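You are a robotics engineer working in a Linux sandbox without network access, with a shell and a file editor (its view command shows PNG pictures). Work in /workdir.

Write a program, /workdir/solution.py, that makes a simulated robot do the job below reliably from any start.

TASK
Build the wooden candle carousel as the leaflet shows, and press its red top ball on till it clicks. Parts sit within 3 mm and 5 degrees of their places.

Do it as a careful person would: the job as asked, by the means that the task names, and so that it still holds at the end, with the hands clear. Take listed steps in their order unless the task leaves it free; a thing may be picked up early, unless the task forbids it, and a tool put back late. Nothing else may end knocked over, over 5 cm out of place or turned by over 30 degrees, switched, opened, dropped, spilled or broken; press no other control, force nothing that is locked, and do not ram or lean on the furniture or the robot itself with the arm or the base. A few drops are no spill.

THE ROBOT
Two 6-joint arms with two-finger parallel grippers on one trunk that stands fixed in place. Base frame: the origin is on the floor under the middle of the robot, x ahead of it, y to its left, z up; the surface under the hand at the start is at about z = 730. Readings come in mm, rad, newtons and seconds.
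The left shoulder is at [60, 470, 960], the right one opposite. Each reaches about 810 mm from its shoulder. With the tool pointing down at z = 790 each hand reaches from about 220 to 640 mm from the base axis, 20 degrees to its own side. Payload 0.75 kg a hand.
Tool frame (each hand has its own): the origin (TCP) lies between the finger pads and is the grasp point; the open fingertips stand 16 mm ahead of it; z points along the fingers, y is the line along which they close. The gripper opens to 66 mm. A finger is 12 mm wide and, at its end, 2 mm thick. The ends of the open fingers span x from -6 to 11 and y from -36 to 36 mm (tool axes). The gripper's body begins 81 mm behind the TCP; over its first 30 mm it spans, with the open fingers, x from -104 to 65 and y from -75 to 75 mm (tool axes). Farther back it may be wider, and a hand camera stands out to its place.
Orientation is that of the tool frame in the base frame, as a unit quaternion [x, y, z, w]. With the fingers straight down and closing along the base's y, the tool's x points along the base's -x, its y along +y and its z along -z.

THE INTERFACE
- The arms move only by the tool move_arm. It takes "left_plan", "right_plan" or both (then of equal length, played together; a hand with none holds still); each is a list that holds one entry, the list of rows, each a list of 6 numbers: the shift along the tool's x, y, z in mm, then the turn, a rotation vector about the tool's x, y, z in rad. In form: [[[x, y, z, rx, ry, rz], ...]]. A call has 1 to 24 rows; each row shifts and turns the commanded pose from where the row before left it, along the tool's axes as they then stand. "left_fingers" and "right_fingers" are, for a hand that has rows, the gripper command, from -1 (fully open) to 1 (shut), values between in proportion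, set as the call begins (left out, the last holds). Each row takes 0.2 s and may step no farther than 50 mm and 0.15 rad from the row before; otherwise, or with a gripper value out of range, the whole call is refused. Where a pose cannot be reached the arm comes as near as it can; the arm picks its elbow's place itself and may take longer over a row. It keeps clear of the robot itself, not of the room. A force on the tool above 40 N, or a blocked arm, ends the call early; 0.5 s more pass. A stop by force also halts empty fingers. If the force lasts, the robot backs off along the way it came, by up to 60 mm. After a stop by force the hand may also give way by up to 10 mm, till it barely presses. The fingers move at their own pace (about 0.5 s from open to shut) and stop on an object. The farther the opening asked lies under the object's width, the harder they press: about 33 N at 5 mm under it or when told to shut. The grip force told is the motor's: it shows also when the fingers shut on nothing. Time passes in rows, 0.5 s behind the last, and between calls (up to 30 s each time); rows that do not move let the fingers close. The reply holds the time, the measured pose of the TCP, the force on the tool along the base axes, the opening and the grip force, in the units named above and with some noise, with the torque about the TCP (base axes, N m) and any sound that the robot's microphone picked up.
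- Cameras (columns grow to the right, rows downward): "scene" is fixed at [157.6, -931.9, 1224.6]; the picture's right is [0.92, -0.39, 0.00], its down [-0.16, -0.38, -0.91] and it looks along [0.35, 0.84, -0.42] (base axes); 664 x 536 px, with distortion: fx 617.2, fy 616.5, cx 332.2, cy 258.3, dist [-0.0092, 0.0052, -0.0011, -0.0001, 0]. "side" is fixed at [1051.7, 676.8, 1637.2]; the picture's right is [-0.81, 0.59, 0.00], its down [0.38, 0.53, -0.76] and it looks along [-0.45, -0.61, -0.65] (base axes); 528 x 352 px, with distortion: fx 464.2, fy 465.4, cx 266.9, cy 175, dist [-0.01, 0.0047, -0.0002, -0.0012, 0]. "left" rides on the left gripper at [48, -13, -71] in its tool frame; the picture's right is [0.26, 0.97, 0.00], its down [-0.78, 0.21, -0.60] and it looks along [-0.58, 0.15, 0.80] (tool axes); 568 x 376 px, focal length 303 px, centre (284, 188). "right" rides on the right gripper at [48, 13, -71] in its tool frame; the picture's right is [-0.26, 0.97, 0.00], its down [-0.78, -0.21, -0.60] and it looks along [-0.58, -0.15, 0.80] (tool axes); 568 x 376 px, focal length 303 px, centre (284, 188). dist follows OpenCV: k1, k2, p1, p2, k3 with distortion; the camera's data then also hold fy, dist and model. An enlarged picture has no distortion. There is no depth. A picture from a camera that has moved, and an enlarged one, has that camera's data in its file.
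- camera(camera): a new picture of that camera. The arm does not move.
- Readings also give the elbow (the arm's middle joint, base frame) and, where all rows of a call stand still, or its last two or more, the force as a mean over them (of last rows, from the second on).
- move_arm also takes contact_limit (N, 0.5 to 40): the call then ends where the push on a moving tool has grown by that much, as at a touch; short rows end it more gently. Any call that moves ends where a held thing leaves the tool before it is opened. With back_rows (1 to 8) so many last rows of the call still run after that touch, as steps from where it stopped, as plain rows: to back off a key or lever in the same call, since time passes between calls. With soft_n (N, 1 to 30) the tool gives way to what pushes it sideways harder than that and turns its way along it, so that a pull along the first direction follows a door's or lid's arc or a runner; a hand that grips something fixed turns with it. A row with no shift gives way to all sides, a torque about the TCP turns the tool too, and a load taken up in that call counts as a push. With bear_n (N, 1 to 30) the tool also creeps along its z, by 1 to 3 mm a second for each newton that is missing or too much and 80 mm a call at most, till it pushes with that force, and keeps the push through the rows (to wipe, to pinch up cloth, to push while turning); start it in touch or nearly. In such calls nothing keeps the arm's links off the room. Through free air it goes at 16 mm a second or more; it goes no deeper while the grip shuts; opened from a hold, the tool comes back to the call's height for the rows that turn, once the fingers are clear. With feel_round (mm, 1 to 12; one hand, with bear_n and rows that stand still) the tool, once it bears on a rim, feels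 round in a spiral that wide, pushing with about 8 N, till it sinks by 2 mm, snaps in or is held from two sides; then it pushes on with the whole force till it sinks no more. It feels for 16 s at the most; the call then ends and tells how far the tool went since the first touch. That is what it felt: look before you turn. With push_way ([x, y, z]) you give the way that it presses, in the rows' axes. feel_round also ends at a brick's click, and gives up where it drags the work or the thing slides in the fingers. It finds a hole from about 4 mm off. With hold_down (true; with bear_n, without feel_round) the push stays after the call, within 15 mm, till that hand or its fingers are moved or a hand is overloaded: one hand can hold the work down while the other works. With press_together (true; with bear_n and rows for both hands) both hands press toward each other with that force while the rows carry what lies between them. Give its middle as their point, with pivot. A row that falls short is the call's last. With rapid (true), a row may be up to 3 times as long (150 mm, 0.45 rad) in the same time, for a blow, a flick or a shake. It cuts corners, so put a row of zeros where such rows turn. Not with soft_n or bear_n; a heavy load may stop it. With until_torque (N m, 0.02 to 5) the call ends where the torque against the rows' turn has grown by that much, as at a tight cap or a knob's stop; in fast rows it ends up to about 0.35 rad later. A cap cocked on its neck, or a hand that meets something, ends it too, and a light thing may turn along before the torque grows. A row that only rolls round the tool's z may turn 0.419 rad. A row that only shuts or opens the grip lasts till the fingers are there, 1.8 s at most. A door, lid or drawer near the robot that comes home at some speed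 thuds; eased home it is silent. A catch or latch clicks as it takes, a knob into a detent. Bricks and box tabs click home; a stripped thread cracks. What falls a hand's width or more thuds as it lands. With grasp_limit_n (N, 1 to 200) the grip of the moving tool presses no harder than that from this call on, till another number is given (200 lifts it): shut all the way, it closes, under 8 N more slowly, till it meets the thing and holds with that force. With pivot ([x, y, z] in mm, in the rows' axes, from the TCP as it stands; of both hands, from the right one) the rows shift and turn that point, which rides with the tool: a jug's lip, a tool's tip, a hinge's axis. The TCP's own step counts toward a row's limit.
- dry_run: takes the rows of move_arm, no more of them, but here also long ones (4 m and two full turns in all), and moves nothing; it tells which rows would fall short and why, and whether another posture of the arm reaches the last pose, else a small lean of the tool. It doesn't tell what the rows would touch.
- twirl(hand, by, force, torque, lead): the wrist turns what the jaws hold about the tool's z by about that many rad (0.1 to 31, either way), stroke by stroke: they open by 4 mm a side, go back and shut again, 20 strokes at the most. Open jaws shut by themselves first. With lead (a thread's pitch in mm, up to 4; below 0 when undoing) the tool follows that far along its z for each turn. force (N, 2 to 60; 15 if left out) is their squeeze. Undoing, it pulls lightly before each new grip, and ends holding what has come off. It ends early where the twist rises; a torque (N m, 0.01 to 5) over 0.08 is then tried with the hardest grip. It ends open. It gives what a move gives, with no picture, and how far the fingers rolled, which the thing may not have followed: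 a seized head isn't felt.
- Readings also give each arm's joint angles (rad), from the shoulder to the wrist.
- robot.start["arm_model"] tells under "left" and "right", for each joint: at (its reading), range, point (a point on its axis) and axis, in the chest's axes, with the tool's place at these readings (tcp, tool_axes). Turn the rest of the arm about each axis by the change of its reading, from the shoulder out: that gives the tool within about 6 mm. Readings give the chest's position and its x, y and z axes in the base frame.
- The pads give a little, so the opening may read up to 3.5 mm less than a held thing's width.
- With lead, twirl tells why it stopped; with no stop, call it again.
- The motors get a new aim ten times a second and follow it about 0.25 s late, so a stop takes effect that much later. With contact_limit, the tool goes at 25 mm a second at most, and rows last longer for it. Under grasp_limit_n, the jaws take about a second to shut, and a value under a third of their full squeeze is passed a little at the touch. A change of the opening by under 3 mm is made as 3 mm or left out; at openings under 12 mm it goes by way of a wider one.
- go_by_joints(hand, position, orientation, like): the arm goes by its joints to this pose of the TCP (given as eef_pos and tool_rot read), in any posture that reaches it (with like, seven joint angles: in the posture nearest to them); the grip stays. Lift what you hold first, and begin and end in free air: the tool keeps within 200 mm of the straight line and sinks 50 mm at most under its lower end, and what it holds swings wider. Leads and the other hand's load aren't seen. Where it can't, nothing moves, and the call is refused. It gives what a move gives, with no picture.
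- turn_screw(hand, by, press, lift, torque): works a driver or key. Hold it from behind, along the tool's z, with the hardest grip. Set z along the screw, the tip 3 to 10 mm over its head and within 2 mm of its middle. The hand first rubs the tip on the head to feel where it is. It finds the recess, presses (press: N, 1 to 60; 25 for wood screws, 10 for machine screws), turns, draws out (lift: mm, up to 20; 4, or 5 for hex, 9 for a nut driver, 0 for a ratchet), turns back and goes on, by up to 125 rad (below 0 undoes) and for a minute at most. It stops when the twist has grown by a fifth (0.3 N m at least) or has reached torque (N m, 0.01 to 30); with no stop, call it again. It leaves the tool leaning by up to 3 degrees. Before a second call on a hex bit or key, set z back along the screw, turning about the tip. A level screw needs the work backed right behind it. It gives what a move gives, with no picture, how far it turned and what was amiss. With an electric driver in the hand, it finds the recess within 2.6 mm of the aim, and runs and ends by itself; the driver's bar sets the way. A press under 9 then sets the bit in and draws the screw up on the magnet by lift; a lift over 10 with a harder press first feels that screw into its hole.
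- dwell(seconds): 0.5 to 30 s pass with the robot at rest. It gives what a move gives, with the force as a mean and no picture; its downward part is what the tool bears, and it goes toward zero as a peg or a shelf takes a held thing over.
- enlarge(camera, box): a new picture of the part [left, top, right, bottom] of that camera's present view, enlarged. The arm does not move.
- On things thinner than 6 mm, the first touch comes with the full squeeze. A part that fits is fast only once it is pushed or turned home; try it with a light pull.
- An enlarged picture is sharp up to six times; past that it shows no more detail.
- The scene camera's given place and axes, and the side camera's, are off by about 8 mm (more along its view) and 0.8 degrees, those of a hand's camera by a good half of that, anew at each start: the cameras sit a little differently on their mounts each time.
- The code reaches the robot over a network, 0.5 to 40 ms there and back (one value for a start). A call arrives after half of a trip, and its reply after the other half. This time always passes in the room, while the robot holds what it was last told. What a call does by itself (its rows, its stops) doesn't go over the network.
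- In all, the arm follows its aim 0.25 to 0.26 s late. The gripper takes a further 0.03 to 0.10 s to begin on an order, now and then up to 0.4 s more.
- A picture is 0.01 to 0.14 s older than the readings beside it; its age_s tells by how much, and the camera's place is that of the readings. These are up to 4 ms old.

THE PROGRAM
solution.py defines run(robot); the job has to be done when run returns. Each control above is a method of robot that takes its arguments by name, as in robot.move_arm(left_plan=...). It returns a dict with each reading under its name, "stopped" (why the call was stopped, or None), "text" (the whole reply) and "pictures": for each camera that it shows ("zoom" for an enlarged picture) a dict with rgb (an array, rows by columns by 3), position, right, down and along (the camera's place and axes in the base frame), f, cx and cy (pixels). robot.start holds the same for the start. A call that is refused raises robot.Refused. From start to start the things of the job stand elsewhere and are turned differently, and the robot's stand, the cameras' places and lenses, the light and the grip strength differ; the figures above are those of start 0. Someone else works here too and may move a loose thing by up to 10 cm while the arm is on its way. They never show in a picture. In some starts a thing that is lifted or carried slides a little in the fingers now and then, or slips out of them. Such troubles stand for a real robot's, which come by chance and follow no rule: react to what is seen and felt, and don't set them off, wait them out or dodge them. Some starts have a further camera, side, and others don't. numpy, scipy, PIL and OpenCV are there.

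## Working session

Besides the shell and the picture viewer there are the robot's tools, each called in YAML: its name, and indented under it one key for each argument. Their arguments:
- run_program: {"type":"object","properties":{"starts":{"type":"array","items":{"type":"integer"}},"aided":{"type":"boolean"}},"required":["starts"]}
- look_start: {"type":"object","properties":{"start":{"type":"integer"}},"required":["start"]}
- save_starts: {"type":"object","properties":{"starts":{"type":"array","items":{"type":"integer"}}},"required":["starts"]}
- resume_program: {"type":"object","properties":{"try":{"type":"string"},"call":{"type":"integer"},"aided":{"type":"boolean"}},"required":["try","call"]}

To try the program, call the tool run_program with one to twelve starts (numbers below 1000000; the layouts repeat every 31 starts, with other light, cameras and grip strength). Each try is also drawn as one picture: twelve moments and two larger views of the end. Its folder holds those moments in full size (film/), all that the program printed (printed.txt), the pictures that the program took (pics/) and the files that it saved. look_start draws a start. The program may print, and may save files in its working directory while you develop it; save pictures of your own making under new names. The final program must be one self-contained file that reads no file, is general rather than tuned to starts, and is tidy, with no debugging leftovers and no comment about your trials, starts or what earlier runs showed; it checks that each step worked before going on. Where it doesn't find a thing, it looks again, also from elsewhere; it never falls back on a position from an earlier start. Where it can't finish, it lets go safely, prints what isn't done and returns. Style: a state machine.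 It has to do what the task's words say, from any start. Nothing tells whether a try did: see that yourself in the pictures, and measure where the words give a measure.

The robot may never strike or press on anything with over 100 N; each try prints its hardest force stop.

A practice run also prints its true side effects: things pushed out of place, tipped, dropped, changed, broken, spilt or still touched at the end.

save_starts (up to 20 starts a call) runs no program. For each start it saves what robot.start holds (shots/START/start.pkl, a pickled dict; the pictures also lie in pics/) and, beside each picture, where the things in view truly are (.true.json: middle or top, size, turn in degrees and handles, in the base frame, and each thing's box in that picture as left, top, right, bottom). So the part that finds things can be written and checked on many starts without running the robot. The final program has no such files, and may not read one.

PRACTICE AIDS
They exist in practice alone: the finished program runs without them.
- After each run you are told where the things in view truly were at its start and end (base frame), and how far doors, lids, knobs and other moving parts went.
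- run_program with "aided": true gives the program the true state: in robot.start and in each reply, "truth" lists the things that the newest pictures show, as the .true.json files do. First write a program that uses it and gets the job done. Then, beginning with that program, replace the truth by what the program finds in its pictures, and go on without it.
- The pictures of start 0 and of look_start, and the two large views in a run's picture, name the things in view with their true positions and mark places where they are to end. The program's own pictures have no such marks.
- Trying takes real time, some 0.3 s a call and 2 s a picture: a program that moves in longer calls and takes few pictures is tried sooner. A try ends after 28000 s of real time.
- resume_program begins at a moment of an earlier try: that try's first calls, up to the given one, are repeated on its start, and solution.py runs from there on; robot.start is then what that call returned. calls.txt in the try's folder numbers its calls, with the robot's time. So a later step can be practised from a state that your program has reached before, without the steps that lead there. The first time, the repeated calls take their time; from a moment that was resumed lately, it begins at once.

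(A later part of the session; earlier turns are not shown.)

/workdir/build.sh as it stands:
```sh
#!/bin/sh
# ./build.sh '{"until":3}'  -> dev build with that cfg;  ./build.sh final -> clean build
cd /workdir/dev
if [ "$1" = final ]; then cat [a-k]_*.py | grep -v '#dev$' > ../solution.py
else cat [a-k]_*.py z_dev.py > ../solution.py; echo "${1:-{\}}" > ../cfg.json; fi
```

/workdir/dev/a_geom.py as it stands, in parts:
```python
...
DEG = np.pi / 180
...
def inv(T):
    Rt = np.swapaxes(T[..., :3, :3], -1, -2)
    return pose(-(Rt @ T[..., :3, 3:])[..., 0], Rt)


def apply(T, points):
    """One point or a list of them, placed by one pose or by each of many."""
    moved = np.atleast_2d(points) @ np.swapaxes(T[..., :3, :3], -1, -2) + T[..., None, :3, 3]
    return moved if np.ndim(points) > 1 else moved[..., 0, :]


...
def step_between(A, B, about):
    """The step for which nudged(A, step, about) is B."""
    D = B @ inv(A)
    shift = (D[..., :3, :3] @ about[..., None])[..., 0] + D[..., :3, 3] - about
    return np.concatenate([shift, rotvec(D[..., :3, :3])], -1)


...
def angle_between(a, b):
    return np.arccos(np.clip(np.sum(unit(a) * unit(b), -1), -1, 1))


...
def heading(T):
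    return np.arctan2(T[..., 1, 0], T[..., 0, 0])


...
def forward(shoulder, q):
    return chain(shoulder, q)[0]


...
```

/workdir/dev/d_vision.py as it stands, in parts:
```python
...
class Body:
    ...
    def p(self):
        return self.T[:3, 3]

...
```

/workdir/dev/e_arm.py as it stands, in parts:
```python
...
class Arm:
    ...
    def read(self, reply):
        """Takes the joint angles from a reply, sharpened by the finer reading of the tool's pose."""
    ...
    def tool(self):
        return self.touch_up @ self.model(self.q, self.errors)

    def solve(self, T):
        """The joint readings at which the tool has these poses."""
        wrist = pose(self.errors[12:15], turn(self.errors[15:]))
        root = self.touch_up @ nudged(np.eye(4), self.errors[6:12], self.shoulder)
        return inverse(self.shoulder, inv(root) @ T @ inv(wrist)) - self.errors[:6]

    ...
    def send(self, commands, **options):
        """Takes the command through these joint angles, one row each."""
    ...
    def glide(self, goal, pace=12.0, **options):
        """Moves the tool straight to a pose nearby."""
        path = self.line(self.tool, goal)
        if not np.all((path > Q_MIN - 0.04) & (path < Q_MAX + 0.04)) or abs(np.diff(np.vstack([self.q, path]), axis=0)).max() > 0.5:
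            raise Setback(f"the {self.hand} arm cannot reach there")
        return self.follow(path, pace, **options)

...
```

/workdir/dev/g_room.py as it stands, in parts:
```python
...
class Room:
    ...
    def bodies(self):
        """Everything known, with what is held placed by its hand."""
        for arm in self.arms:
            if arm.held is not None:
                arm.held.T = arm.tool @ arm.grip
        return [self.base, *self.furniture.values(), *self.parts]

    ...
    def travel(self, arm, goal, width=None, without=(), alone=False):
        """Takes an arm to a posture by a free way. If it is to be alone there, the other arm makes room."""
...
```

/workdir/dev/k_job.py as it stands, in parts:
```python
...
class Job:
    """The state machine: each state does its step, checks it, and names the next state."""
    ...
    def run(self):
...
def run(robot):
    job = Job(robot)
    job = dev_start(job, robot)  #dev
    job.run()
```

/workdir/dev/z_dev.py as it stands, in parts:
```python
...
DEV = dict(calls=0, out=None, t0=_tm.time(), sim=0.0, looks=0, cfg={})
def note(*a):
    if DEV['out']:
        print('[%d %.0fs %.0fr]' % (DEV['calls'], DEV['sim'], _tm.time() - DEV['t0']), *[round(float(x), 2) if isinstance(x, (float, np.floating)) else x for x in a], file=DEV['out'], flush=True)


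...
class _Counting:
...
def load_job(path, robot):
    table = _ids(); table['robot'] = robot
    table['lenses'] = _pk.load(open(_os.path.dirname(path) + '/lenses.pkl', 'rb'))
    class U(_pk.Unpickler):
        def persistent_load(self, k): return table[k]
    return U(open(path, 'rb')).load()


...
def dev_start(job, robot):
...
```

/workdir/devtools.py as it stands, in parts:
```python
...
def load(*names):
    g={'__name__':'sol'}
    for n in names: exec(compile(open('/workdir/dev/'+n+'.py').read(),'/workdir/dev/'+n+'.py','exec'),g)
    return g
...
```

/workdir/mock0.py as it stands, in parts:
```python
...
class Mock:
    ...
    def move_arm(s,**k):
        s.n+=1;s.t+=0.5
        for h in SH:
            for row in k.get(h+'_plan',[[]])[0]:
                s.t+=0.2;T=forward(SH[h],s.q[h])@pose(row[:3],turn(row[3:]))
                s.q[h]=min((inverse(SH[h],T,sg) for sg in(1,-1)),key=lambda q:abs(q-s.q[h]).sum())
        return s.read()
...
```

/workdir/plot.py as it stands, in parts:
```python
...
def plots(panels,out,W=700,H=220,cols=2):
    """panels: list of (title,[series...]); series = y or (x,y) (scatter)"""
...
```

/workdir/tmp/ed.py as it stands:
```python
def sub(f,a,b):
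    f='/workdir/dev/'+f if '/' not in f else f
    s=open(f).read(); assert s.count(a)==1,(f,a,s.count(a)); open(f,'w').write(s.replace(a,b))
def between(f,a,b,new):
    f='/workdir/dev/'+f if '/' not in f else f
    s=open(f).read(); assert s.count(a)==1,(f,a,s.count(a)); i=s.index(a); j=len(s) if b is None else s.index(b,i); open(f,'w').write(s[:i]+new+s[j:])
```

View /workdir/runs/014_start12/look0170.jpg

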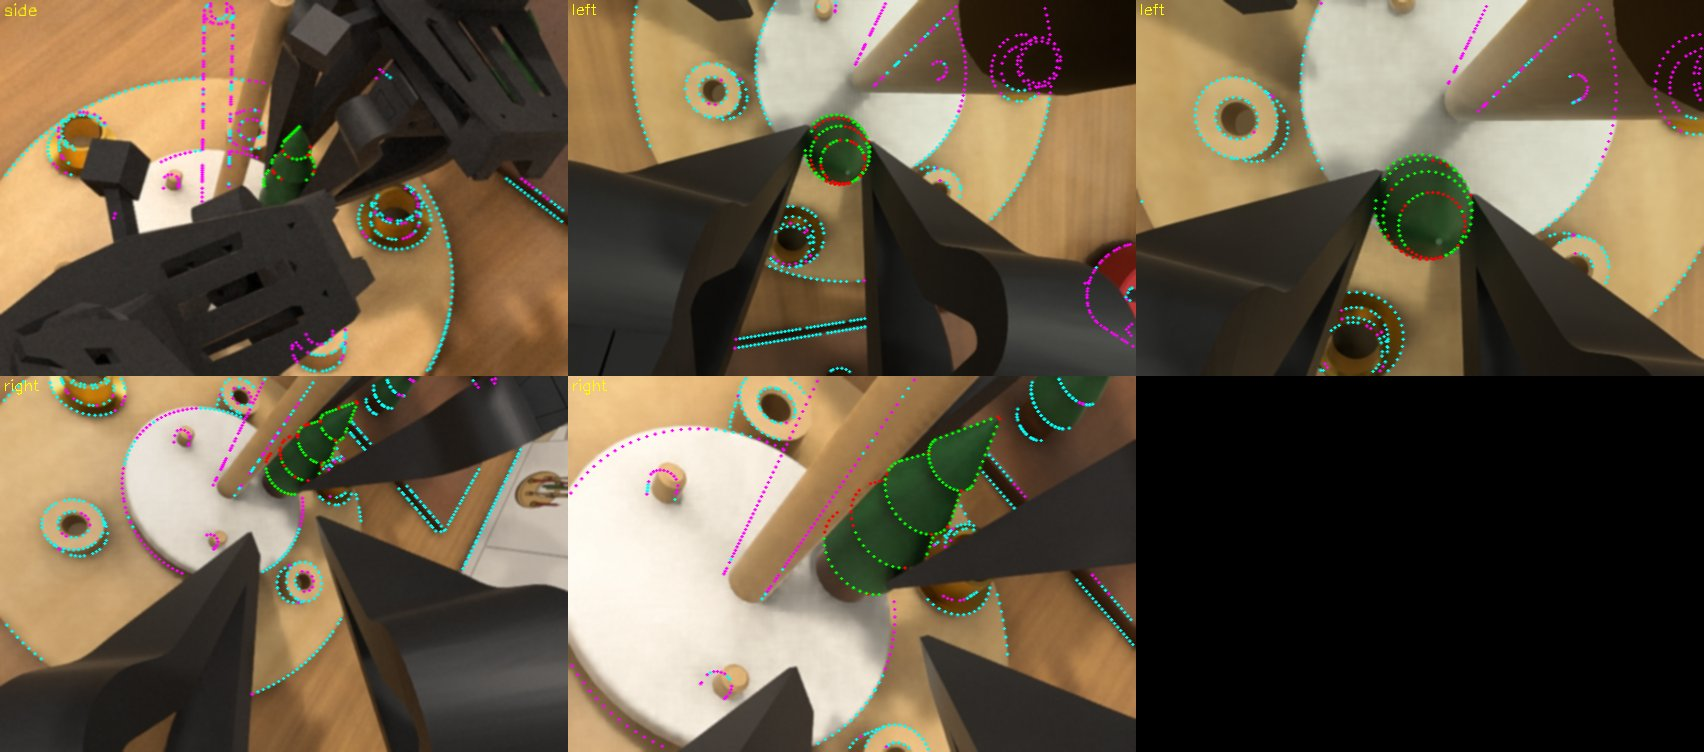

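```bash
cd /workdir && cut -c1-200 runs/014_start3/log.txt | grep -v "joints allow" | grep -v " look " | head -70; grep said runs/014_start*/log.txt | grep -v "joints allow a turn about the tool's z of: \[[-0-9., ]*\]\"\]" | cut -c1-250 | head
```

```text
[0 0s 0r] ===== survey
[47 64s 67r] missing []
[47 64s 67r] ===== choose
[47 64s 71r] plan turntable 0.28 right -30 0.0
[47 64s 71r] ===== fetch
[56 87s 84r] at grasp [-1.1, 1.6, -0.9, 0.0, 0.3, 0.5]
[57 88s 86r] width 8.6 of 10.0
[63 91s 92r] ===== carry
[63 91s 95r] carry 0.09 0.09 None
[63 91s 95r] ===== fit
[72 108s 112r] offset [4.0, -1.7, 27.4, -0.7, -0.6, -0.3]
[75 114s 116r] reached [-0.3, -0.1, 13.0, -0.1, 0.1, 0.1]
[81 114s 121r] offset [-1.2, -1.8, 12.9, -0.3, 0.2, 0.1]
[85 120s 126r] reached [-0.2, 0.2, 13.5, 0.0, 0.0, -0.2]
[91 120s 131r] offset [-0.5, 0.3, 13.3, -0.0, 0.2, -0.2]
[92 125s 134r] lowered [0.2, 0.4, 0.2, 0.0, -0.0, -0.3]
[100 128s 141r] offset [0.2, 0.0, 0.3, 0.3, -0.1, -0.1]
[108 133s 149r] built [0.2, -0.1, 0.2, 0.0, 0.0, -0.2] 0.92
[108 133s 149r] ===== choose
[108 133s 156r] plan tree 1.27 left 45 0.0
[108 133s 156r] ===== fetch
[116 154s 169r] at grasp [0.5, 2.8, -0.9, 0.5, -0.0, 0.4]
[117 156s 170r] width 20.1 of 20.2
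[121 159s 174r] ===== carry
[121 159s 175r] carry 0.37 0.37 None
[121 159s 175r] ===== fit
[128 174s 190r] offset [-1.4, -1.6, 24.8, 0.2, 0.2, -0.1]
[132 180s 195r] reached [-0.4, -1.6, 10.6, -0.3, 0.1, -0.1]
[136 180s 198r] offset [-1.5, 0.1, 10.5, 0.0, 0.3, 0.1]
[140 185s 202r] reached [0.8, 0.6, 11.4, 0.2, 0.0, -0.1]
[144 185s 205r] offset [0.8, 0.1, 11.5, 0.0, -0.0, -0.2]
[145 188s 208r] lowered [-1.5, -4.2, 5.1, -0.5, -0.3, -0.7]
[151 192s 214r] offset [-2.1, -2.0, -2.1, -0.9, -2.0, -1.8]
[155 198s 220r] reached [0.4, 0.1, 11.0, -0.1, -0.1, 0.1]
[159 198s 223r] offset [0.6, 1.7, 11.6, -0.0, -0.4, -3.5]
[161 201s 225r] reached [-0.2, 0.2, 10.4, 0.1, -0.1, -0.2]
[165 201s 228r] offset [0.1, 0.2, 10.1, 0.0, -0.1, -0.2]
[166 204s 230r] lowered [0.2, -6.1, 5.0, -0.4, -0.6, -0.5]
[172 207s 236r] offset [-1.3, -6.1, 5.6, -0.4, -3.4, 0.5]
[177 214s 242r] reached [-0.9, 1.7, 9.4, 0.1, 0.2, 0.3]
[181 214s 244r] offset [-0.6, 1.7, 9.1, 0.5, -0.0, -0.2]
[183 218s 247r] reached [0.3, -0.0, 11.3, -0.1, 0.1, 0.0]
[187 218s 250r] offset [0.4, 0.1, 11.7, -0.4, 0.4, -0.2]
[188 221s 252r] lowered [2.3, -2.3, 3.7, -0.3, -0.3, -0.3]
[194 224s 259r] offset [1.0, -3.1, 3.1, -1.0, 0.1, 0.6]
[199 231s 265r] reached [-0.8, 1.1, 10.6, 0.2, -0.0, -0.1]
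[203 231s 268r] offset [-2.5, 3.0, 10.4, 0.2, -0.2, -3.2]
[205 234s 270r] reached [0.0, 0.0, 11.4, -0.3, 0.0, -0.1]
[209 234s 273r] offset [-0.3, 1.9, 11.7, -0.2, 0.0, -4.4]
[211 238s 275r] reached [0.5, 0.3, 10.6, 0.0, 0.2, 0.3]
[215 238s 277r] offset [0.5, 0.2, 10.2, -0.2, 0.2, 0.3]
[216 241s 280r] lowered [0.7, -1.4, -0.3, 0.2, -0.5, -0.2]
[222 244s 286r] offset [-0.5, -0.4, -1.6, 1.6, -6.8, -0.7]
[229 248s 292r] built [0.1, -0.2, 0.1, -0.1, -0.2, -1.9] 0.9
[229 248s 292r] ===== choose
[229 248s 297r] plan tree 1.55 left 30 0.0
[229 248s 297r] ===== fetch
[236 271s 313r] at grasp [-0.3, 0.6, 0.2, 0.1, 0.1, 0.3]
[237 272s 315r] width 20.8 of 20.2
[243 275s 322r] ===== carry
[243 275s 323r] carry 0.88 0.88 None
[243 275s 323r] ===== fit
[244 284s 332r] SETBACK no free way for the left arm
[244 284s 332r] end base [493.1, 0.1, 730.0] tilt 0.0 head 0.0
[244 284s 332r] end turntable [0.2, -0.0, 18.2] tilt 0.0 head 76.8
[244 284s 332r] end tree [-24.7, -7.7, 36.0] tilt 0.2 head -75.1
```

```bash
cd /workdir && ls runs/014_start12/ck* | tr '\n' ' ' && sed -i "s/extra = \[l for l in reply\['text'\].split('\\\\n') if l and not _re.match(r'(time_s|left_|right_|chest|truth)', l)\]/extra = [l for l in reply['text'].split('\\\\n') if l and not _re.match(r'(time_s|left_|right_|chest|truth|\\\\w+ joints allow)', l)]/" dev/z_dev.py && grep -n "extra = " dev/z_dev.py && cat > tmp/x1.py <<'E'
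import pickle
f=job.plan; arm=f.arm
room.travel(arm, arm.solve(f.tool(60)), alone=True)
rec=[]
def step(tag,dc,rows=1):
    arm.send(np.linspace(arm.command,arm.command+dc,rows+1)[1:]); rec.append((tag,arm.command.copy(),arm.q.copy(),DEV['sim']))
rec.append(('start',arm.command.copy(),arm.q.copy(),DEV['sim']))
for k in range(6): step('idle',np.zeros(6))
arm.glide(f.tool(52),4.0); rec.append(('glide',arm.command.copy(),arm.q.copy(),DEV['sim']))
d=arm.solve(f.tool(51))-arm.solve(f.tool(52))
for k in range(12): step('down1',d)
for k in range(4): step('idle',np.zeros(6))
for k in range(5): step('down2',2*d)
u=np.array([1,-4,-2,1.2,1.5,1.5])/1000
for n,s in ((16,1),(22,-1),(16,1)):
    for k in range(n): step('stair',s*u)
pickle.dump((rec,arm.shoulder,arm.play),open('rec.pkl','wb'))
E
./build.sh '{"resume":"runs/014_start12/ck0125_fit.pkl","script":"tmp/x1.py"}'
```

```text
runs/014_start12/ck0000_survey.pkl runs/014_start12/ck0049_choose.pkl runs/014_start12/ck0049_fetch.pkl runs/014_start12/ck0064_carry.pkl runs/014_start12/ck0064_fit.pkl runs/014_start12/ck0108_choose.pkl runs/014_start12/ck0108_fetch.pkl runs/014_start12/ck0125_carry.pkl runs/014_start12/ck0125_fit.pkl 24:    extra = [l for l in reply['text'].split('\n') if l and not _re.match(r'(time_s|left_|right_|chest|truth|\w+ joints allow)', l)]
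```

resume_program:
  try: "014_start12"
  call: 125

```text
start 12: the program crashed; ended at 171 s after 0 calls; force stops 0; side effects: cc tree is still touched; picture: runs/015_start12/film.png
truly, at the start (base frame, mm): carousel base middle [435.0, -50.0, 744.0], turned -90.0 degrees; carousel turntable middle [505.0, -377.0, 829.0], turned -90.0 degrees; little fir tree middle [389.0, 340.0, 759.0], turned 76.0 degrees; turned post middle [370.0, -222.0, 811.0], turned -90.0 degrees; small red candle middle [305.0, -222.0, 773.0], turned -90.0 degrees; little fir tree middle [460.0, 102.0, 767.0], turned -90.0 degrees; turned post middle [370.0, -302.0, 811.0], turned -90.0 degrees; small red candle middle [305.0, -302.0, 773.0], turned -90.0 degrees; little fir tree middle [557.0, 87.0, 767.0], turned 58.0 degrees; turned post middle [370.0, -382.0, 811.0], turned -90.0 degrees; small red candle middle [305.0, -382.0, 773.0], turned -90.0 degrees; three-armed top frame middle [492.0, -250.0, 751.0], turned -90.0 degrees; vane hub middle [288.0, 75.0, 747.0], turned 95.0 degrees; wooden vane middle [300.0, 260.0, 756.0], turned -90.0 degrees; wooden vane middle [346.0, 260.0, 756.0], turned -90.0 degrees; wooden vane middle [392.0, 260.0, 756.0], turned -90.0 degrees
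truly, at the end (base frame, mm): carousel base middle [435.0, -50.0, 744.0], turned -90.0 degrees; carousel turntable middle [435.0, -50.0, 839.0], turned -90.0 degrees; little fir tree middle [389.0, 340.0, 759.0], turned 76.0 degrees; turned post middle [370.0, -222.0, 811.0], turned -90.0 degrees; small red candle middle [305.0, -222.0, 773.0], turned -90.0 degrees; little fir tree middle [460.0, 102.0, 767.0], turned -90.0 degrees; turned post middle [370.0, -302.0, 811.0], turned -90.0 degrees; small red candle middle [305.0, -302.0, 773.0], turned -90.0 degrees; little fir tree middle [557.0, 88.0, 795.0], turned 56.0 degrees; turned post middle [370.0, -382.0, 811.0], turned -90.0 degrees; small red candle middle [305.0, -382.0, 773.0], turned -90.0 degrees; three-armed top frame middle [492.0, -250.0, 751.0], turned -90.0 degrees; vane hub middle [288.0, 75.0, 747.0], turned 95.0 degrees; wooden vane middle [300.0, 260.0, 756.0], turned -90.0 degrees; wooden vane middle [346.0, 260.0, 756.0], turned -90.0 degrees; wooden vane middle [392.0, 260.0, 756.0], turned -90.0 degrees
Traceback (most recent call last):
  File "solution.py", line 1953, in run
    job = Job(robot)
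  File "solution.py", line 1872, in __init__
    self.room, self.state = Room(robot), "survey"
                            ~~~~^^^^^^^
  File "solution.py", line 1066, in __init__
    self.arms = [Arm(robot, hand) for hand in HANDS]
                 ~~~^^^^^^^^^^^^^
  File "solution.py", line 802, in __init__
    self.mount = inv(forward(self.shoulder, self.q)) @ picture_pose(robot.start["pictures"][hand])
                                                                    ~~~~~~~~~~~~~~~~~~~~~~~^^^^^^
KeyError: 'left'
```

```bash
cd /workdir && python3 - <<'E'
import sys; sys.path.insert(0,'tmp')
from ed import *
between('k_job.py','def run(robot):',None,'''def run(robot):
    Job(robot).run()
''')
between('z_dev.py','def dev_start(',None,'''def run(robot):
    DEV['out'] = open('log.txt', 'w')
    cfg = DEV['cfg'] = _js.load(open('/workdir/cfg.json'))
    robot = _Counting(robot)
    if cfg.get('resume'):
        job = load_job('/workdir/' + cfg['resume'], robot)
        DEV['calls'] = int(_re.search(r'ck(\\d+)', cfg['resume']).group(1))
        if cfg.get('state'): job.state = cfg['state']
    else:
        job = Job(robot)
    _pk.dump(job.room.lenses, open('lenses.pkl', 'wb'))
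    try:
        if cfg.get('script'): exec(open('/workdir/' + cfg['script']).read(), dict(globals(), job=job, room=job.room, robot=robot))
        else: job.run()
    except _Stop: pass
    except Exception:
        import traceback; traceback.print_exc(file=DEV['out']); DEV['out'].flush(); print('crashed')
    for b in job.room.bodies():
        if b.place or b is job.room.base: note('end', b.name, apply(inv(job.room.base.T), b.p).round(1).tolist() if b.place else b.p.round(1).tolist(), 'tilt %.1f' % (angle_between(b.up, Z) / DEG), 'head %.1f' % (heading(inv(job.room.base.T) @ b.T) / DEG))
''')
E
./build.sh '{"resume":"runs/014_start12/ck0125_fit.pkl","script":"tmp/x1.py"}'
```

```text
(no output)
```

resume_program:
  try: "014_start12"
  call: 125

```text
start 12: the program ran to its end; ended at 244 s after 84 calls; force stops 0; side effects: cc tree is still touched; picture: runs/016_start12/film.png
truly, at the start (base frame, mm): carousel base middle [435.0, -50.0, 744.0], turned -90.0 degrees; carousel turntable middle [505.0, -377.0, 829.0], turned -90.0 degrees; little fir tree middle [389.0, 340.0, 759.0], turned 76.0 degrees; turned post middle [370.0, -222.0, 811.0], turned -90.0 degrees; small red candle middle [305.0, -222.0, 773.0], turned -90.0 degrees; little fir tree middle [460.0, 102.0, 767.0], turned -90.0 degrees; turned post middle [370.0, -302.0, 811.0], turned -90.0 degrees; small red candle middle [305.0, -302.0, 773.0], turned -90.0 degrees; little fir tree middle [557.0, 87.0, 767.0], turned 58.0 degrees; turned post middle [370.0, -382.0, 811.0], turned -90.0 degrees; small red candle middle [305.0, -382.0, 773.0], turned -90.0 degrees; three-armed top frame middle [492.0, -250.0, 751.0], turned -90.0 degrees; vane hub middle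 [288.0, 75.0, 747.0], turned 95.0 degrees; wooden vane middle [300.0, 260.0, 756.0], turned -90.0 degrees; wooden vane middle [346.0, 260.0, 756.0], turned -90.0 degrees; wooden vane middle [392.0, 260.0, 756.0], turned -90.0 degrees
truly, at the end (base frame, mm): carousel base middle [435.0, -50.0, 744.0], turned -90.0 degrees; carousel turntable middle [435.0, -50.0, 839.0], turned -90.0 degrees; little fir tree middle [389.0, 340.0, 759.0], turned 76.0 degrees; turned post middle [370.0, -222.0, 811.0], turned -90.0 degrees; small red candle middle [305.0, -222.0, 773.0], turned -90.0 degrees; little fir tree middle [460.0, 102.0, 767.0], turned -90.0 degrees; turned post middle [370.0, -302.0, 811.0], turned -90.0 degrees; small red candle middle [305.0, -302.0, 773.0], turned -90.0 degrees; little fir tree middle [459.0, -25.0, 851.0], turned -61.0 degrees; turned post middle [370.0, -382.0, 811.0], turned -90.0 degrees; small red candle middle [305.0, -382.0, 773.0], turned -90.0 degrees; three-armed top frame middle [492.0, -250.0, 751.0], turned -90.0 degrees; vane hub middle [288.0, 75.0, 747.0], turned 95.0 degrees; wooden vane middle [300.0, 260.0, 756.0], turned -90.0 degrees; wooden vane middle [346.0, 260.0, 756.0], turned -90.0 degrees; wooden vane middle [392.0, 260.0, 756.0], turned -90.0 degrees
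```

```bash
cd /workdir && cat plot.py | head -30; cat > tmp/a1.py <<'E'
from devtools import *
g=load('a_geom');globals().update(g)
rec,sh,play=pickle.load(open(sys.argv[1],'rb'))
np.set_printoptions(precision=1,formatter={'float':lambda x:'%5.1f'%x})
print('q',rec[0][2]*10,'play',play*1e3)
for a,b in zip(rec,rec[1:]):
    if b[0]=='stair' and len(sys.argv)<3: continue
    A,B=forward(sh,a[2]),forward(sh,b[2])
    print('%-5s'%b[0],'dc',(b[1]-a[1])*1e3,'dq',(b[2]-a[2])*1e3,'c-q',(b[1]-b[2])*1e3,'dx',B[:3,3]-A[:3,3])
E
./py tmp/a1.py runs/016_start12/rec.pkl
```

```text
import numpy as np, cv2
COL=[(200,0,0),(0,140,0),(0,0,220),(0,140,200),(160,0,160),(0,0,0),(120,120,120)]
def plots(panels,out,W=700,H=220,cols=2):
    """panels: list of (title,[series...]); series = y or (x,y) (scatter)"""
    rows=(len(panels)+cols-1)//cols
    M=np.full((rows*H,cols*W,3),255,np.uint8)
    for k,(title,ser) in enumerate(panels):
        S=[(np.asarray(s[0],float),np.asarray(s[1],float),False) if isinstance(s,tuple) else (np.arange(len(s)),np.asarray(s,float),True) for s in ser]
        x0=min(np.nanmin(s[0]) for s in S);x1=max(np.nanmax(s[0]) for s in S);y0=min(np.nanmin(s[1]) for s in S);y1=max(np.nanmax(s[1]) for s in S)
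        im=M[(k//cols)*H:(k//cols+1)*H,(k%cols)*W:(k%cols+1)*W]
        f=lambda x,y:(int(10+(x-x0)/(x1-x0+1e-9)*(W-20)),int(H-8-(y-y0)/(y1-y0+1e-9)*(H-30)))
        if y0<0<y1: cv2.line(im,f(x0,0),f(x1,0),(210,210,210))
        for (x,y,line),c in zip(S,COL):
            P=[f(a,b) for a,b in zip(x,y) if np.isfinite(b)]
            for p in P: cv2.circle(im,p,2,c,-1)
            if line:
                for a,b in zip(P,P[1:]): cv2.line(im,a,b,c,1,cv2.LINE_AA)
        cv2.putText(im,'%s x[%.3g,%.3g] y[%.3g,%.3g]'%(title,x0,x1,y0,y1),(5,14),0,0.45,(0,0,0));cv2.rectangle(im,(0,0),(W-1,H-1),(0,0,0))
    cv2.imwrite(out,M)
q [ -7.5   9.3   8.4  -4.9  11.4 -19.0] play [  1.6  18.3   3.7   4.8   3.5   1.6]
idle  dc [  0.0   0.0   0.0   0.0   0.0   0.0] dq [  0.3   0.5  -0.7  -1.2   0.1   0.3] c-q [  1.3   3.2  14.0  -7.9 -10.2   3.1] dx [  0.1  -0.1   0.0]
idle  dc [  0.0   0.0   0.0   0.0   0.0   0.0] dq [  0.1   0.1  -0.1   0.0  -0.1   0.0] c-q [  1.2   3.1  14.2  -7.9 -10.1   3.1] dx [  0.1   0.0   0.0]
idle  dc [  0.0   0.0   0.0   0.0   0.0   0.0] dq [  0.0   0.3  -0.8   0.0   0.1  -0.1] c-q [  1.2   2.9  15.0  -7.9 -10.3   3.2] dx [  0.1  -0.1   0.1]
idle  dc [  0.0   0.0   0.0   0.0   0.0   0.0] dq [  0.1   0.1  -0.1   0.0  -0.1   0.0] c-q [  1.1   2.8  15.1  -8.0 -10.2   3.2] dx [  0.1   0.0   0.0]
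idle  dc [  0.0   0.0   0.0   0.0   0.0   0.0] dq [  0.1  -0.1  -0.1  -0.1  -0.4   0.2] c-q [  1.0   2.9  15.2  -7.9  -9.8   3.0] dx [  0.1  -0.0   0.1]
idle  dc [  0.0   0.0   0.0   0.0   0.0   0.0] dq [ -0.4   0.7  -1.1   0.0   0.5  -0.2] c-q [  1.4   2.2  16.2  -7.9 -10.2   3.2] dx [ -0.1  -0.2  -0.1]
glide dc [  0.5 -37.0  22.0  -5.8 -28.9  19.8] dq [  0.2   0.0  23.1  -5.2 -31.4  17.4] c-q [  1.7 -34.9  15.2  -8.5  -7.7   5.5] dx [  0.9  -0.0  -6.4]
down1 dc [ -0.0   1.2   1.0  -0.5  -2.0   1.2] dq [  0.4  -0.4   9.6  -2.1  -5.0   4.9] c-q [  1.3 -33.3   6.6  -6.9  -4.7   1.9] dx [ -0.8   1.0  -2.7]
down1 dc [ -0.0   1.2   1.0  -0.5  -2.0   1.2] dq [  0.1  -0.0  -0.1  -0.6   0.4   0.6] c-q [  1.2 -32.0   7.8  -6.9  -7.1   2.4] dx [ -0.0  -0.0   0.1]
down1 dc [ -0.0   1.2   1.0  -0.5  -2.0   1.2] dq [ -0.2  -0.4   4.8  -1.3  -5.5   3.0] c-q [  1.4 -30.4   4.1  -6.2  -3.6   0.6] dx [ -0.1   0.0  -1.1]
down1 dc [ -0.0   1.2   1.0  -0.5  -2.0   1.2] dq [ -0.1  -0.8   1.5  -0.2  -2.2   0.3] c-q [  1.5 -28.4   3.7  -6.4  -3.5   1.5] dx [  0.1  -0.1   0.1]
down1 dc [ -0.0   1.2   1.0  -0.5  -2.0   1.2] dq [  0.1  -0.6   2.6  -1.1  -3.8   3.1] c-q [  1.4 -26.6   2.1  -5.9  -1.7  -0.5] dx [  0.2  -0.1  -0.3]
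down1 dc [ -0.0   1.2   1.0  -0.5  -2.0   1.2] dq [  0.1  -0.2   0.1   0.0   0.2   0.0] c-q [  1.3 -25.1   3.0  -6.4  -3.9   0.7] dx [  0.0   0.1   0.1]
down1 dc [ -0.0   1.2   1.0  -0.5  -2.0   1.2] dq [  0.1   0.3  -0.3  -0.2  -1.2  -0.6] c-q [  1.2 -24.1   4.4  -6.8  -4.7   2.5] dx [  0.3  -0.1  -0.0]
down1 dc [ -0.0   1.2   1.0  -0.5  -2.0   1.2] dq [  0.1  -0.5   0.5  -0.2  -0.6   0.2] c-q [  1.1 -22.4   5.0  -7.1  -6.1   3.4] dx [  0.1  -0.0   0.2]
down1 dc [ -0.0   1.2   1.0  -0.5  -2.0   1.2] dq [ -0.0  -0.2   0.2  -0.0  -1.3   0.0] c-q [  1.1 -21.0   5.8  -7.7  -6.9   4.6] dx [  0.2  -0.1   0.1]
down1 dc [ -0.0   1.2   1.0  -0.5  -2.0   1.2] dq [  0.0  -0.6   0.5  -1.0  -4.1   2.5] c-q [  1.1 -19.2   6.4  -7.2  -4.8   3.3] dx [  0.6  -0.5   0.4]
down1 dc [ -0.0   1.2   1.0  -0.5  -2.0   1.2] dq [  0.1   0.1  -0.2  -1.0  -2.1   1.2] c-q [  1.0 -18.1   7.6  -6.8  -4.7   3.3] dx [  0.3  -0.3   0.1]
down1 dc [ -0.0   1.2   1.0  -0.5  -2.0   1.2] dq [ -0.1  -0.1   4.4  -1.6  -5.1   2.2] c-q [  1.1 -16.8   4.2  -5.7  -1.6   2.3] dx [ -0.1  -0.0  -1.1]
idle  dc [  0.0   0.0   0.0   0.0   0.0   0.0] dq [ -0.0  -0.5   1.3  -0.1  -0.5   0.2] c-q [  1.1 -16.3   2.9  -5.6  -1.2   2.1] dx [ -0.1   0.1  -0.1]
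idle  dc [  0.0   0.0   0.0   0.0   0.0   0.0] dq [ -0.1   0.1   0.1  -0.0   0.0   0.0] c-q [  1.2 -16.3   2.8  -5.6  -1.2   2.1] dx [ -0.1  -0.0  -0.1]
idle  dc [  0.0   0.0   0.0   0.0   0.0   0.0] dq [  0.0  -0.2   0.3   0.0   0.2   0.0] c-q [  1.2 -16.2   2.5  -5.6  -1.4   2.1] dx [ -0.1   0.1  -0.0]
idle  dc [  0.0   0.0   0.0   0.0   0.0   0.0] dq [ -0.0  -0.3   0.5  -0.1  -0.3   0.1] c-q [  1.2 -15.9   2.0  -5.6  -1.1   2.1] dx [ -0.0   0.0  -0.0]
down2 dc [ -0.0   2.4   2.1  -1.0  -4.0   2.4] dq [ -0.2   0.0   0.1  -1.6  -2.4   3.3] c-q [  1.3 -13.5   4.0  -5.1  -2.6   1.1] dx [  0.2  -0.5   0.2]
down2 dc [ -0.0   2.4   2.1  -1.0  -4.0   2.4] dq [  1.0  -0.3   4.5  -5.8  -3.3   6.8] c-q [  0.4 -10.7   1.7  -0.3  -3.4  -3.3] dx [ -0.2   0.1  -0.7]
down2 dc [ -0.0   2.4   2.1  -1.0  -4.0   2.4] dq [  0.4  -0.0   8.5  -2.6  -5.5   4.9] c-q [ -0.0  -8.2  -4.8   1.2  -1.9  -5.9] dx [ -0.6   0.7  -2.5]
down2 dc [ -0.0   2.4   2.1  -1.0  -4.0   2.4] dq [  0.2   0.2   0.6  -0.8  -4.9   2.0] c-q [ -0.2  -6.0  -3.2   0.9  -1.0  -5.5] dx [  0.8  -0.4  -0.1]
down2 dc [ -0.0   2.4   2.1  -1.0  -4.0   2.4] dq [  0.1  -0.0   0.4  -0.0  -0.5   0.1] c-q [ -0.3  -3.5  -1.5  -0.1  -4.5  -3.2] dx [  0.1   0.0  -0.1]
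```

```bash
cd /workdir && cat > tmp/a2.py <<'E'
from devtools import *
from plot import plots
rec,sh,play=pickle.load(open(sys.argv[1],'rb'))
C=np.array([r[1] for r in rec]);Q=np.array([r[2] for r in rec])
plots([('joint %d'%j,[(C[:,j]-Q[7,j])[7:]*1e3,(Q[:,j]-Q[7,j])[7:]*1e3]) for j in range(6)],'tmp/o.png',W=650,H=230)
E
./py tmp/a2.py runs/016_start12/rec.pkl
```

```text
(no output)
```

View /workdir/tmp/o.png

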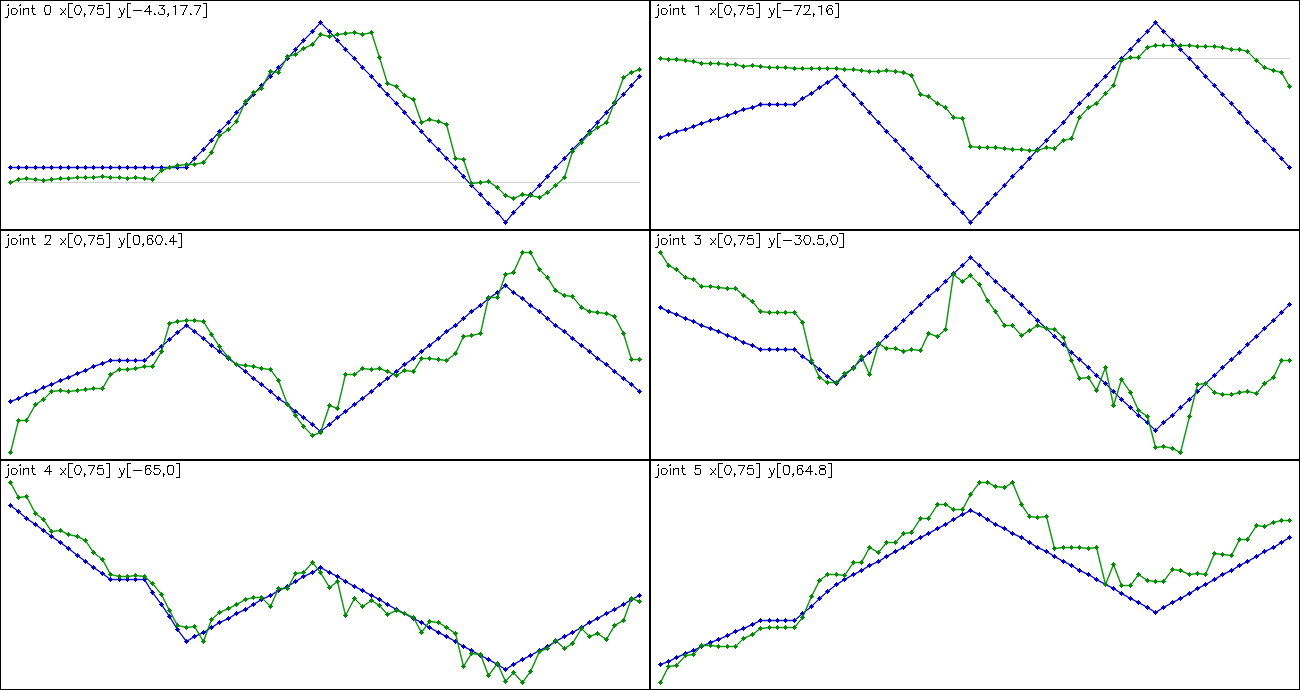

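```bash
cd /workdir && cat > tmp/x2.py <<'E'
import pickle
f=job.plan; arm=f.arm
room.travel(arm, arm.solve(f.tool(90)), alone=True)
rec=[]
def rows(tag,r,**kw):
    rep=robot.move_arm(left_plan=[r],**kw); arm.read(rep); rec.append((tag,arm.command.copy(),arm.q.copy(),DEV['sim']))
arm.glide(f.tool(80),4.0)
for k in range(4): rows('idle',[[0]*6])
for tag,n,d in (('1x0.02',1,0.02),('1x0.2',1,0.2),('1x0.6',1,0.6),('6x0.1',6,0.1),('12x.05',12,0.05)):
    for k in range(20): rows(tag,[[d*(-1)**k,0,0,0,0,0]]*n)
for k in range(20): rows('rot',[[0,0,0,0,0,0.002*(-1)**k]])
for k in range(20): rows('2xback',[[2,0,0,0,0,0],[-2,0,0,0,0,0]])
for k in range(20): rows('cl',[[0.6*(-1)**k,0,0,0,0,0]],contact_limit=30)
for k in range(20): rows('1+3idle',[[0.6*(-1)**k,0,0,0,0,0]]+[[0]*6]*3)
pickle.dump((rec,arm.shoulder,arm.play),open('rec.pkl','wb'))
E
./build.sh '{"resume":"runs/014_start12/ck0125_fit.pkl","script":"tmp/x2.py"}'
```

```text
(no output)
```

resume_program:
  try: "014_start12"
  call: 125

```text
start 12: the program ran to its end; ended at 401 s after 187 calls; force stops 0; side effects: cc tree is still touched; picture: runs/017_start12/film.png
truly, at the start (base frame, mm): carousel base middle [435.0, -50.0, 744.0], turned -90.0 degrees; carousel turntable middle [505.0, -377.0, 829.0], turned -90.0 degrees; little fir tree middle [389.0, 340.0, 759.0], turned 76.0 degrees; turned post middle [370.0, -222.0, 811.0], turned -90.0 degrees; small red candle middle [305.0, -222.0, 773.0], turned -90.0 degrees; little fir tree middle [460.0, 102.0, 767.0], turned -90.0 degrees; turned post middle [370.0, -302.0, 811.0], turned -90.0 degrees; small red candle middle [305.0, -302.0, 773.0], turned -90.0 degrees; little fir tree middle [557.0, 87.0, 767.0], turned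 58.0 degrees; turned post middle [370.0, -382.0, 811.0], turned -90.0 degrees; small red candle middle [305.0, -382.0, 773.0], turned -90.0 degrees; three-armed top frame middle [492.0, -250.0, 751.0], turned -90.0 degrees; vane hub middle [288.0, 75.0, 747.0], turned 95.0 degrees; wooden vane middle [300.0, 260.0, 756.0], turned -90.0 degrees; wooden vane middle [346.0, 260.0, 756.0], turned -90.0 degrees; wooden vane middle [392.0, 260.0, 756.0], turned -90.0 degrees
truly, at the end (base frame, mm): carousel base middle [435.0, -50.0, 744.0], turned -90.0 degrees; carousel turntable middle [435.0, -50.0, 839.0], turned -90.0 degrees; little fir tree middle [389.0, 340.0, 759.0], turned 76.0 degrees; turned post middle [370.0, -222.0, 811.0], turned -90.0 degrees; small red candle middle [305.0, -222.0, 773.0], turned -90.0 degrees; little fir tree middle [460.0, 102.0, 767.0], turned -90.0 degrees; turned post middle [370.0, -302.0, 811.0], turned -90.0 degrees; small red candle middle [305.0, -302.0, 773.0], turned -90.0 degrees; little fir tree middle [449.0, -25.0, 866.0], turned -60.0 degrees; turned post middle [370.0, -382.0, 811.0], turned -90.0 degrees; small red candle middle [305.0, -382.0, 773.0], turned -90.0 degrees; three-armed top frame middle [492.0, -250.0, 751.0], turned -90.0 degrees; vane hub middle [288.0, 75.0, 747.0], turned 95.0 degrees; wooden vane middle [300.0, 260.0, 756.0], turned -90.0 degrees; wooden vane middle [346.0, 260.0, 756.0], turned -90.0 degrees; wooden vane middle [392.0, 260.0, 756.0], turned -90.0 degrees
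```

```bash
cd /workdir && cat > tmp/a3.py <<'E'
from devtools import *
from plot import plots
g=load('a_geom');globals().update(g)
rec,sh,play=pickle.load(open(sys.argv[1],'rb'))
np.set_printoptions(precision=1,formatter={'float':lambda x:'%5.2f'%x})
Q=np.array([r[2] for r in rec]);T=forward(sh,Q);S=step_between(T[0],T,T[0,:3,3])*[1,1,1,1e3,1e3,1e3];tags=np.array([r[0] for r in rec]);t=np.array([r[3] for r in rec])
for tag in dict.fromkeys(tags):
    k=np.flatnonzero(tags==tag);k=k[k>0];D=S[k]-S[k-1]
    print('%-8s'%tag,'rms step',np.sqrt((D**2).mean(0)),'dq',np.sqrt(((Q[k]-Q[k-1])**2).mean(0))*1e3,'dt %.2f'%np.mean(t[k]-t[k-1]))
plots([('pos',list(S.T[:3])),('rot',list(S.T[3:]))],'tmp/o.png',W=1300,H=260,cols=1)
E
./py tmp/a3.py runs/017_start12/rec.pkl
```

```text
idle     rms step [ 0.07  0.20  0.68  0.93  0.68  0.53] dq [ 0.19  0.29  1.96  0.97  2.65  1.98] dt 0.83
1x0.02   rms step [ 0.08  0.10  0.25  0.38  0.41  0.43] dq [ 0.16  0.28  0.59  0.27  0.44  0.41] dt 0.75
1x0.2    rms step [ 0.10  0.12  0.49  0.24  0.53  0.37] dq [ 0.12  0.25  1.49  0.44  1.03  0.76] dt 0.77
1x0.6    rms step [ 0.08  0.06  0.11  0.19  0.33  0.27] dq [ 0.12  0.27  0.65  0.23  0.46  0.26] dt 0.75
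6x0.1    rms step [ 0.26  0.29  0.97  1.11  1.08  1.10] dq [ 0.21  0.20  2.85  0.43  1.76  1.02] dt 1.74
12x.05   rms step [ 0.24  0.23  0.82  1.02  1.17  1.07] dq [ 0.21  0.44  2.29  0.47  1.87  1.42] dt 2.95
rot      rms step [ 0.09  0.09  0.28  0.20  0.34  0.34] dq [ 0.16  0.21  0.93  0.27  0.94  0.58] dt 0.75
2xback   rms step [ 0.25  0.26  0.78  0.96  1.12  0.77] dq [ 0.27  0.20  2.39  0.49  1.51  0.78] dt 0.95
cl       rms step [ 0.06  0.08  0.30  0.29  0.27  0.44] dq [ 0.09  0.22  0.85  0.14  0.79  0.46] dt 0.74
1+3idle  rms step [ 0.12  0.13  0.22  0.56  0.62  0.35] dq [ 0.18  0.21  0.87  0.52  0.80  0.42] dt 1.35
```

```bash
cd /workdir && cat > tmp/x3.py <<'E'
import pickle
f=job.plan; arm=f.arm
q0=np.array([-0.1,-0.2,1.0,-0.4,1.0,-1.0])
room.travel(arm, q0, alone=True)
rec=[]
def step(tag,dc,rows=1):
    arm.send(np.linspace(arm.command,arm.command+dc,rows+1)[1:]); rec.append((tag,arm.command.copy(),arm.q.copy(),DEV['sim']))
u=np.array([-6,6,6,8,8,8])/1000
for tag,n,k,s in (('a1',1,1,1),('b4',4,1,1),('c1',1,2,-1),('d1',1,0.4,1)):
    step('turn',s*u*8,3)
    for _ in range(26): step(tag,s*k*u,n)
pickle.dump((rec,arm.shoulder,arm.play),open('rec.pkl','wb'))
E
./build.sh '{"resume":"runs/014_start12/ck0125_fit.pkl","script":"tmp/x3.py"}'
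cat > tmp/a4.py <<'E'
from devtools import *
from plot import plots
g=load('a_geom');globals().update(g)
rec,sh,play=pickle.load(open(sys.argv[1],'rb'))
np.set_printoptions(precision=1,formatter={'float':lambda x:'%5.2f'%x})
Q=np.array([r[2] for r in rec]);C=np.array([r[1] for r in rec]);T=forward(sh,Q);S=step_between(forward(sh,C),T,T[:,:3,3])*[1,1,1,1e3,1e3,1e3];tags=np.array([r[0] for r in rec])
E=(Q-C)*1e3
for tag in dict.fromkeys(tags):
    if tag=='turn': continue
    k=np.flatnonzero(tags==tag)[1:];D=S[k]-S[k-1]
    print('%-4s'%tag,'rms step',np.sqrt((D**2).mean(0)),'sd',S[k].std(0),'\n     dq',np.sqrt(((E[k]-E[k-1])**2).mean(0)),'sd',E[k].std(0),'mean',E[k].mean(0))
plots([('pos',list(S.T[:3])),('rot',list(S.T[3:])),('q012',list(E.T[:3])),('q345',list(E.T[3:]))],'tmp/o.png',W=650,H=260,cols=2)
E
```

```text
(no output)
```

resume_program:
  try: "014_start12"
  call: 125

```text
start 12: the program ran to its end; ended at 278 s after 110 calls; force stops 0; side effects: cc tree is still touched; picture: runs/018_start12/film.png
truly, at the start (base frame, mm): carousel base middle [435.0, -50.0, 744.0], turned -90.0 degrees; carousel turntable middle [505.0, -377.0, 829.0], turned -90.0 degrees; little fir tree middle [389.0, 340.0, 759.0], turned 76.0 degrees; turned post middle [370.0, -222.0, 811.0], turned -90.0 degrees; small red candle middle [305.0, -222.0, 773.0], turned -90.0 degrees; little fir tree middle [460.0, 102.0, 767.0], turned -90.0 degrees; turned post middle [370.0, -302.0, 811.0], turned -90.0 degrees; small red candle middle [305.0, -302.0, 773.0], turned -90.0 degrees; little fir tree middle [557.0, 87.0, 767.0], turned 58.0 degrees; turned post middle [370.0, -382.0, 811.0], turned -90.0 degrees; small red candle middle [305.0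, -382.0, 773.0], turned -90.0 degrees; three-armed top frame middle [492.0, -250.0, 751.0], turned -90.0 degrees; vane hub middle [288.0, 75.0, 747.0], turned 95.0 degrees; wooden vane middle [300.0, 260.0, 756.0], turned -90.0 degrees; wooden vane middle [346.0, 260.0, 756.0], turned -90.0 degrees; wooden vane middle [392.0, 260.0, 756.0], turned -90.0 degrees
truly, at the end (base frame, mm): carousel base middle [435.0, -50.0, 744.0], turned -90.0 degrees; carousel turntable middle [435.0, -50.0, 839.0], turned -90.0 degrees; little fir tree middle [389.0, 340.0, 759.0], turned 76.0 degrees; turned post middle [370.0, -222.0, 811.0], turned -90.0 degrees; small red candle middle [305.0, -222.0, 773.0], turned -90.0 degrees; little fir tree middle [460.0, 102.0, 767.0], turned -90.0 degrees; turned post middle [370.0, -302.0, 811.0], turned -90.0 degrees; small red candle middle [305.0, -302.0, 773.0], turned -90.0 degrees; little fir tree middle [484.0, 318.0, 1265.0], turned -91.0 degrees; turned post middle [370.0, -382.0, 811.0], turned -90.0 degrees; small red candle middle [305.0, -382.0, 773.0], turned -90.0 degrees; three-armed top frame middle [492.0, -250.0, 751.0], turned -90.0 degrees; vane hub middle [288.0, 75.0, 747.0], turned 95.0 degrees; wooden vane middle [300.0, 260.0, 756.0], turned -90.0 degrees; wooden vane middle [346.0, 260.0, 756.0], turned -90.0 degrees; wooden vane middle [392.0, 260.0, 756.0], turned -90.0 degrees
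```

```bash
cd /workdir && ./py tmp/a4.py runs/018_start12/rec.pkl
```

```text
a1   rms step [ 0.70  0.63  1.55  4.16  5.26  2.49] sd [ 0.95  0.99  1.39  2.43  3.07  1.77] 
     dq [ 2.71  2.73  3.13  4.50  4.16  3.99] sd [ 4.58  2.67  5.39  6.04  3.14  3.47] mean [19.62 -14.16 -3.45 -27.18 -2.46  4.50]
b4   rms step [ 0.65  0.61  0.95  2.44  4.13  3.13] sd [ 0.77  1.22  0.65  1.85  3.86  1.89] 
     dq [ 2.14  2.37  2.90  2.20  3.22  3.59] sd [ 2.90  1.84  2.53  2.62  3.02  2.85] mean [ 4.99 -9.87 -11.08 -12.25 -4.11 -1.82]
c1   rms step [ 0.84  0.65  1.00  3.75  3.98  2.72] sd [ 2.04  2.28  1.05  5.19  3.48  2.23] 
     dq [ 2.18  3.49  5.41  4.35  4.98  4.34] sd [ 8.24  5.28  6.05  7.98  3.79  4.18] mean [ 9.62 18.79  8.11 -17.94  4.47  8.98]
d1   rms step [ 0.63  0.56  1.52  2.89  4.86  2.54] sd [ 0.62  0.61  1.54  2.04  4.49  1.60] 
     dq [ 2.19  2.31  3.41  4.76  3.86  3.03] sd [ 2.14  1.65  3.10  3.44  2.45  2.09] mean [17.03 -12.88 -2.35 -25.98 -2.38  3.93]
```

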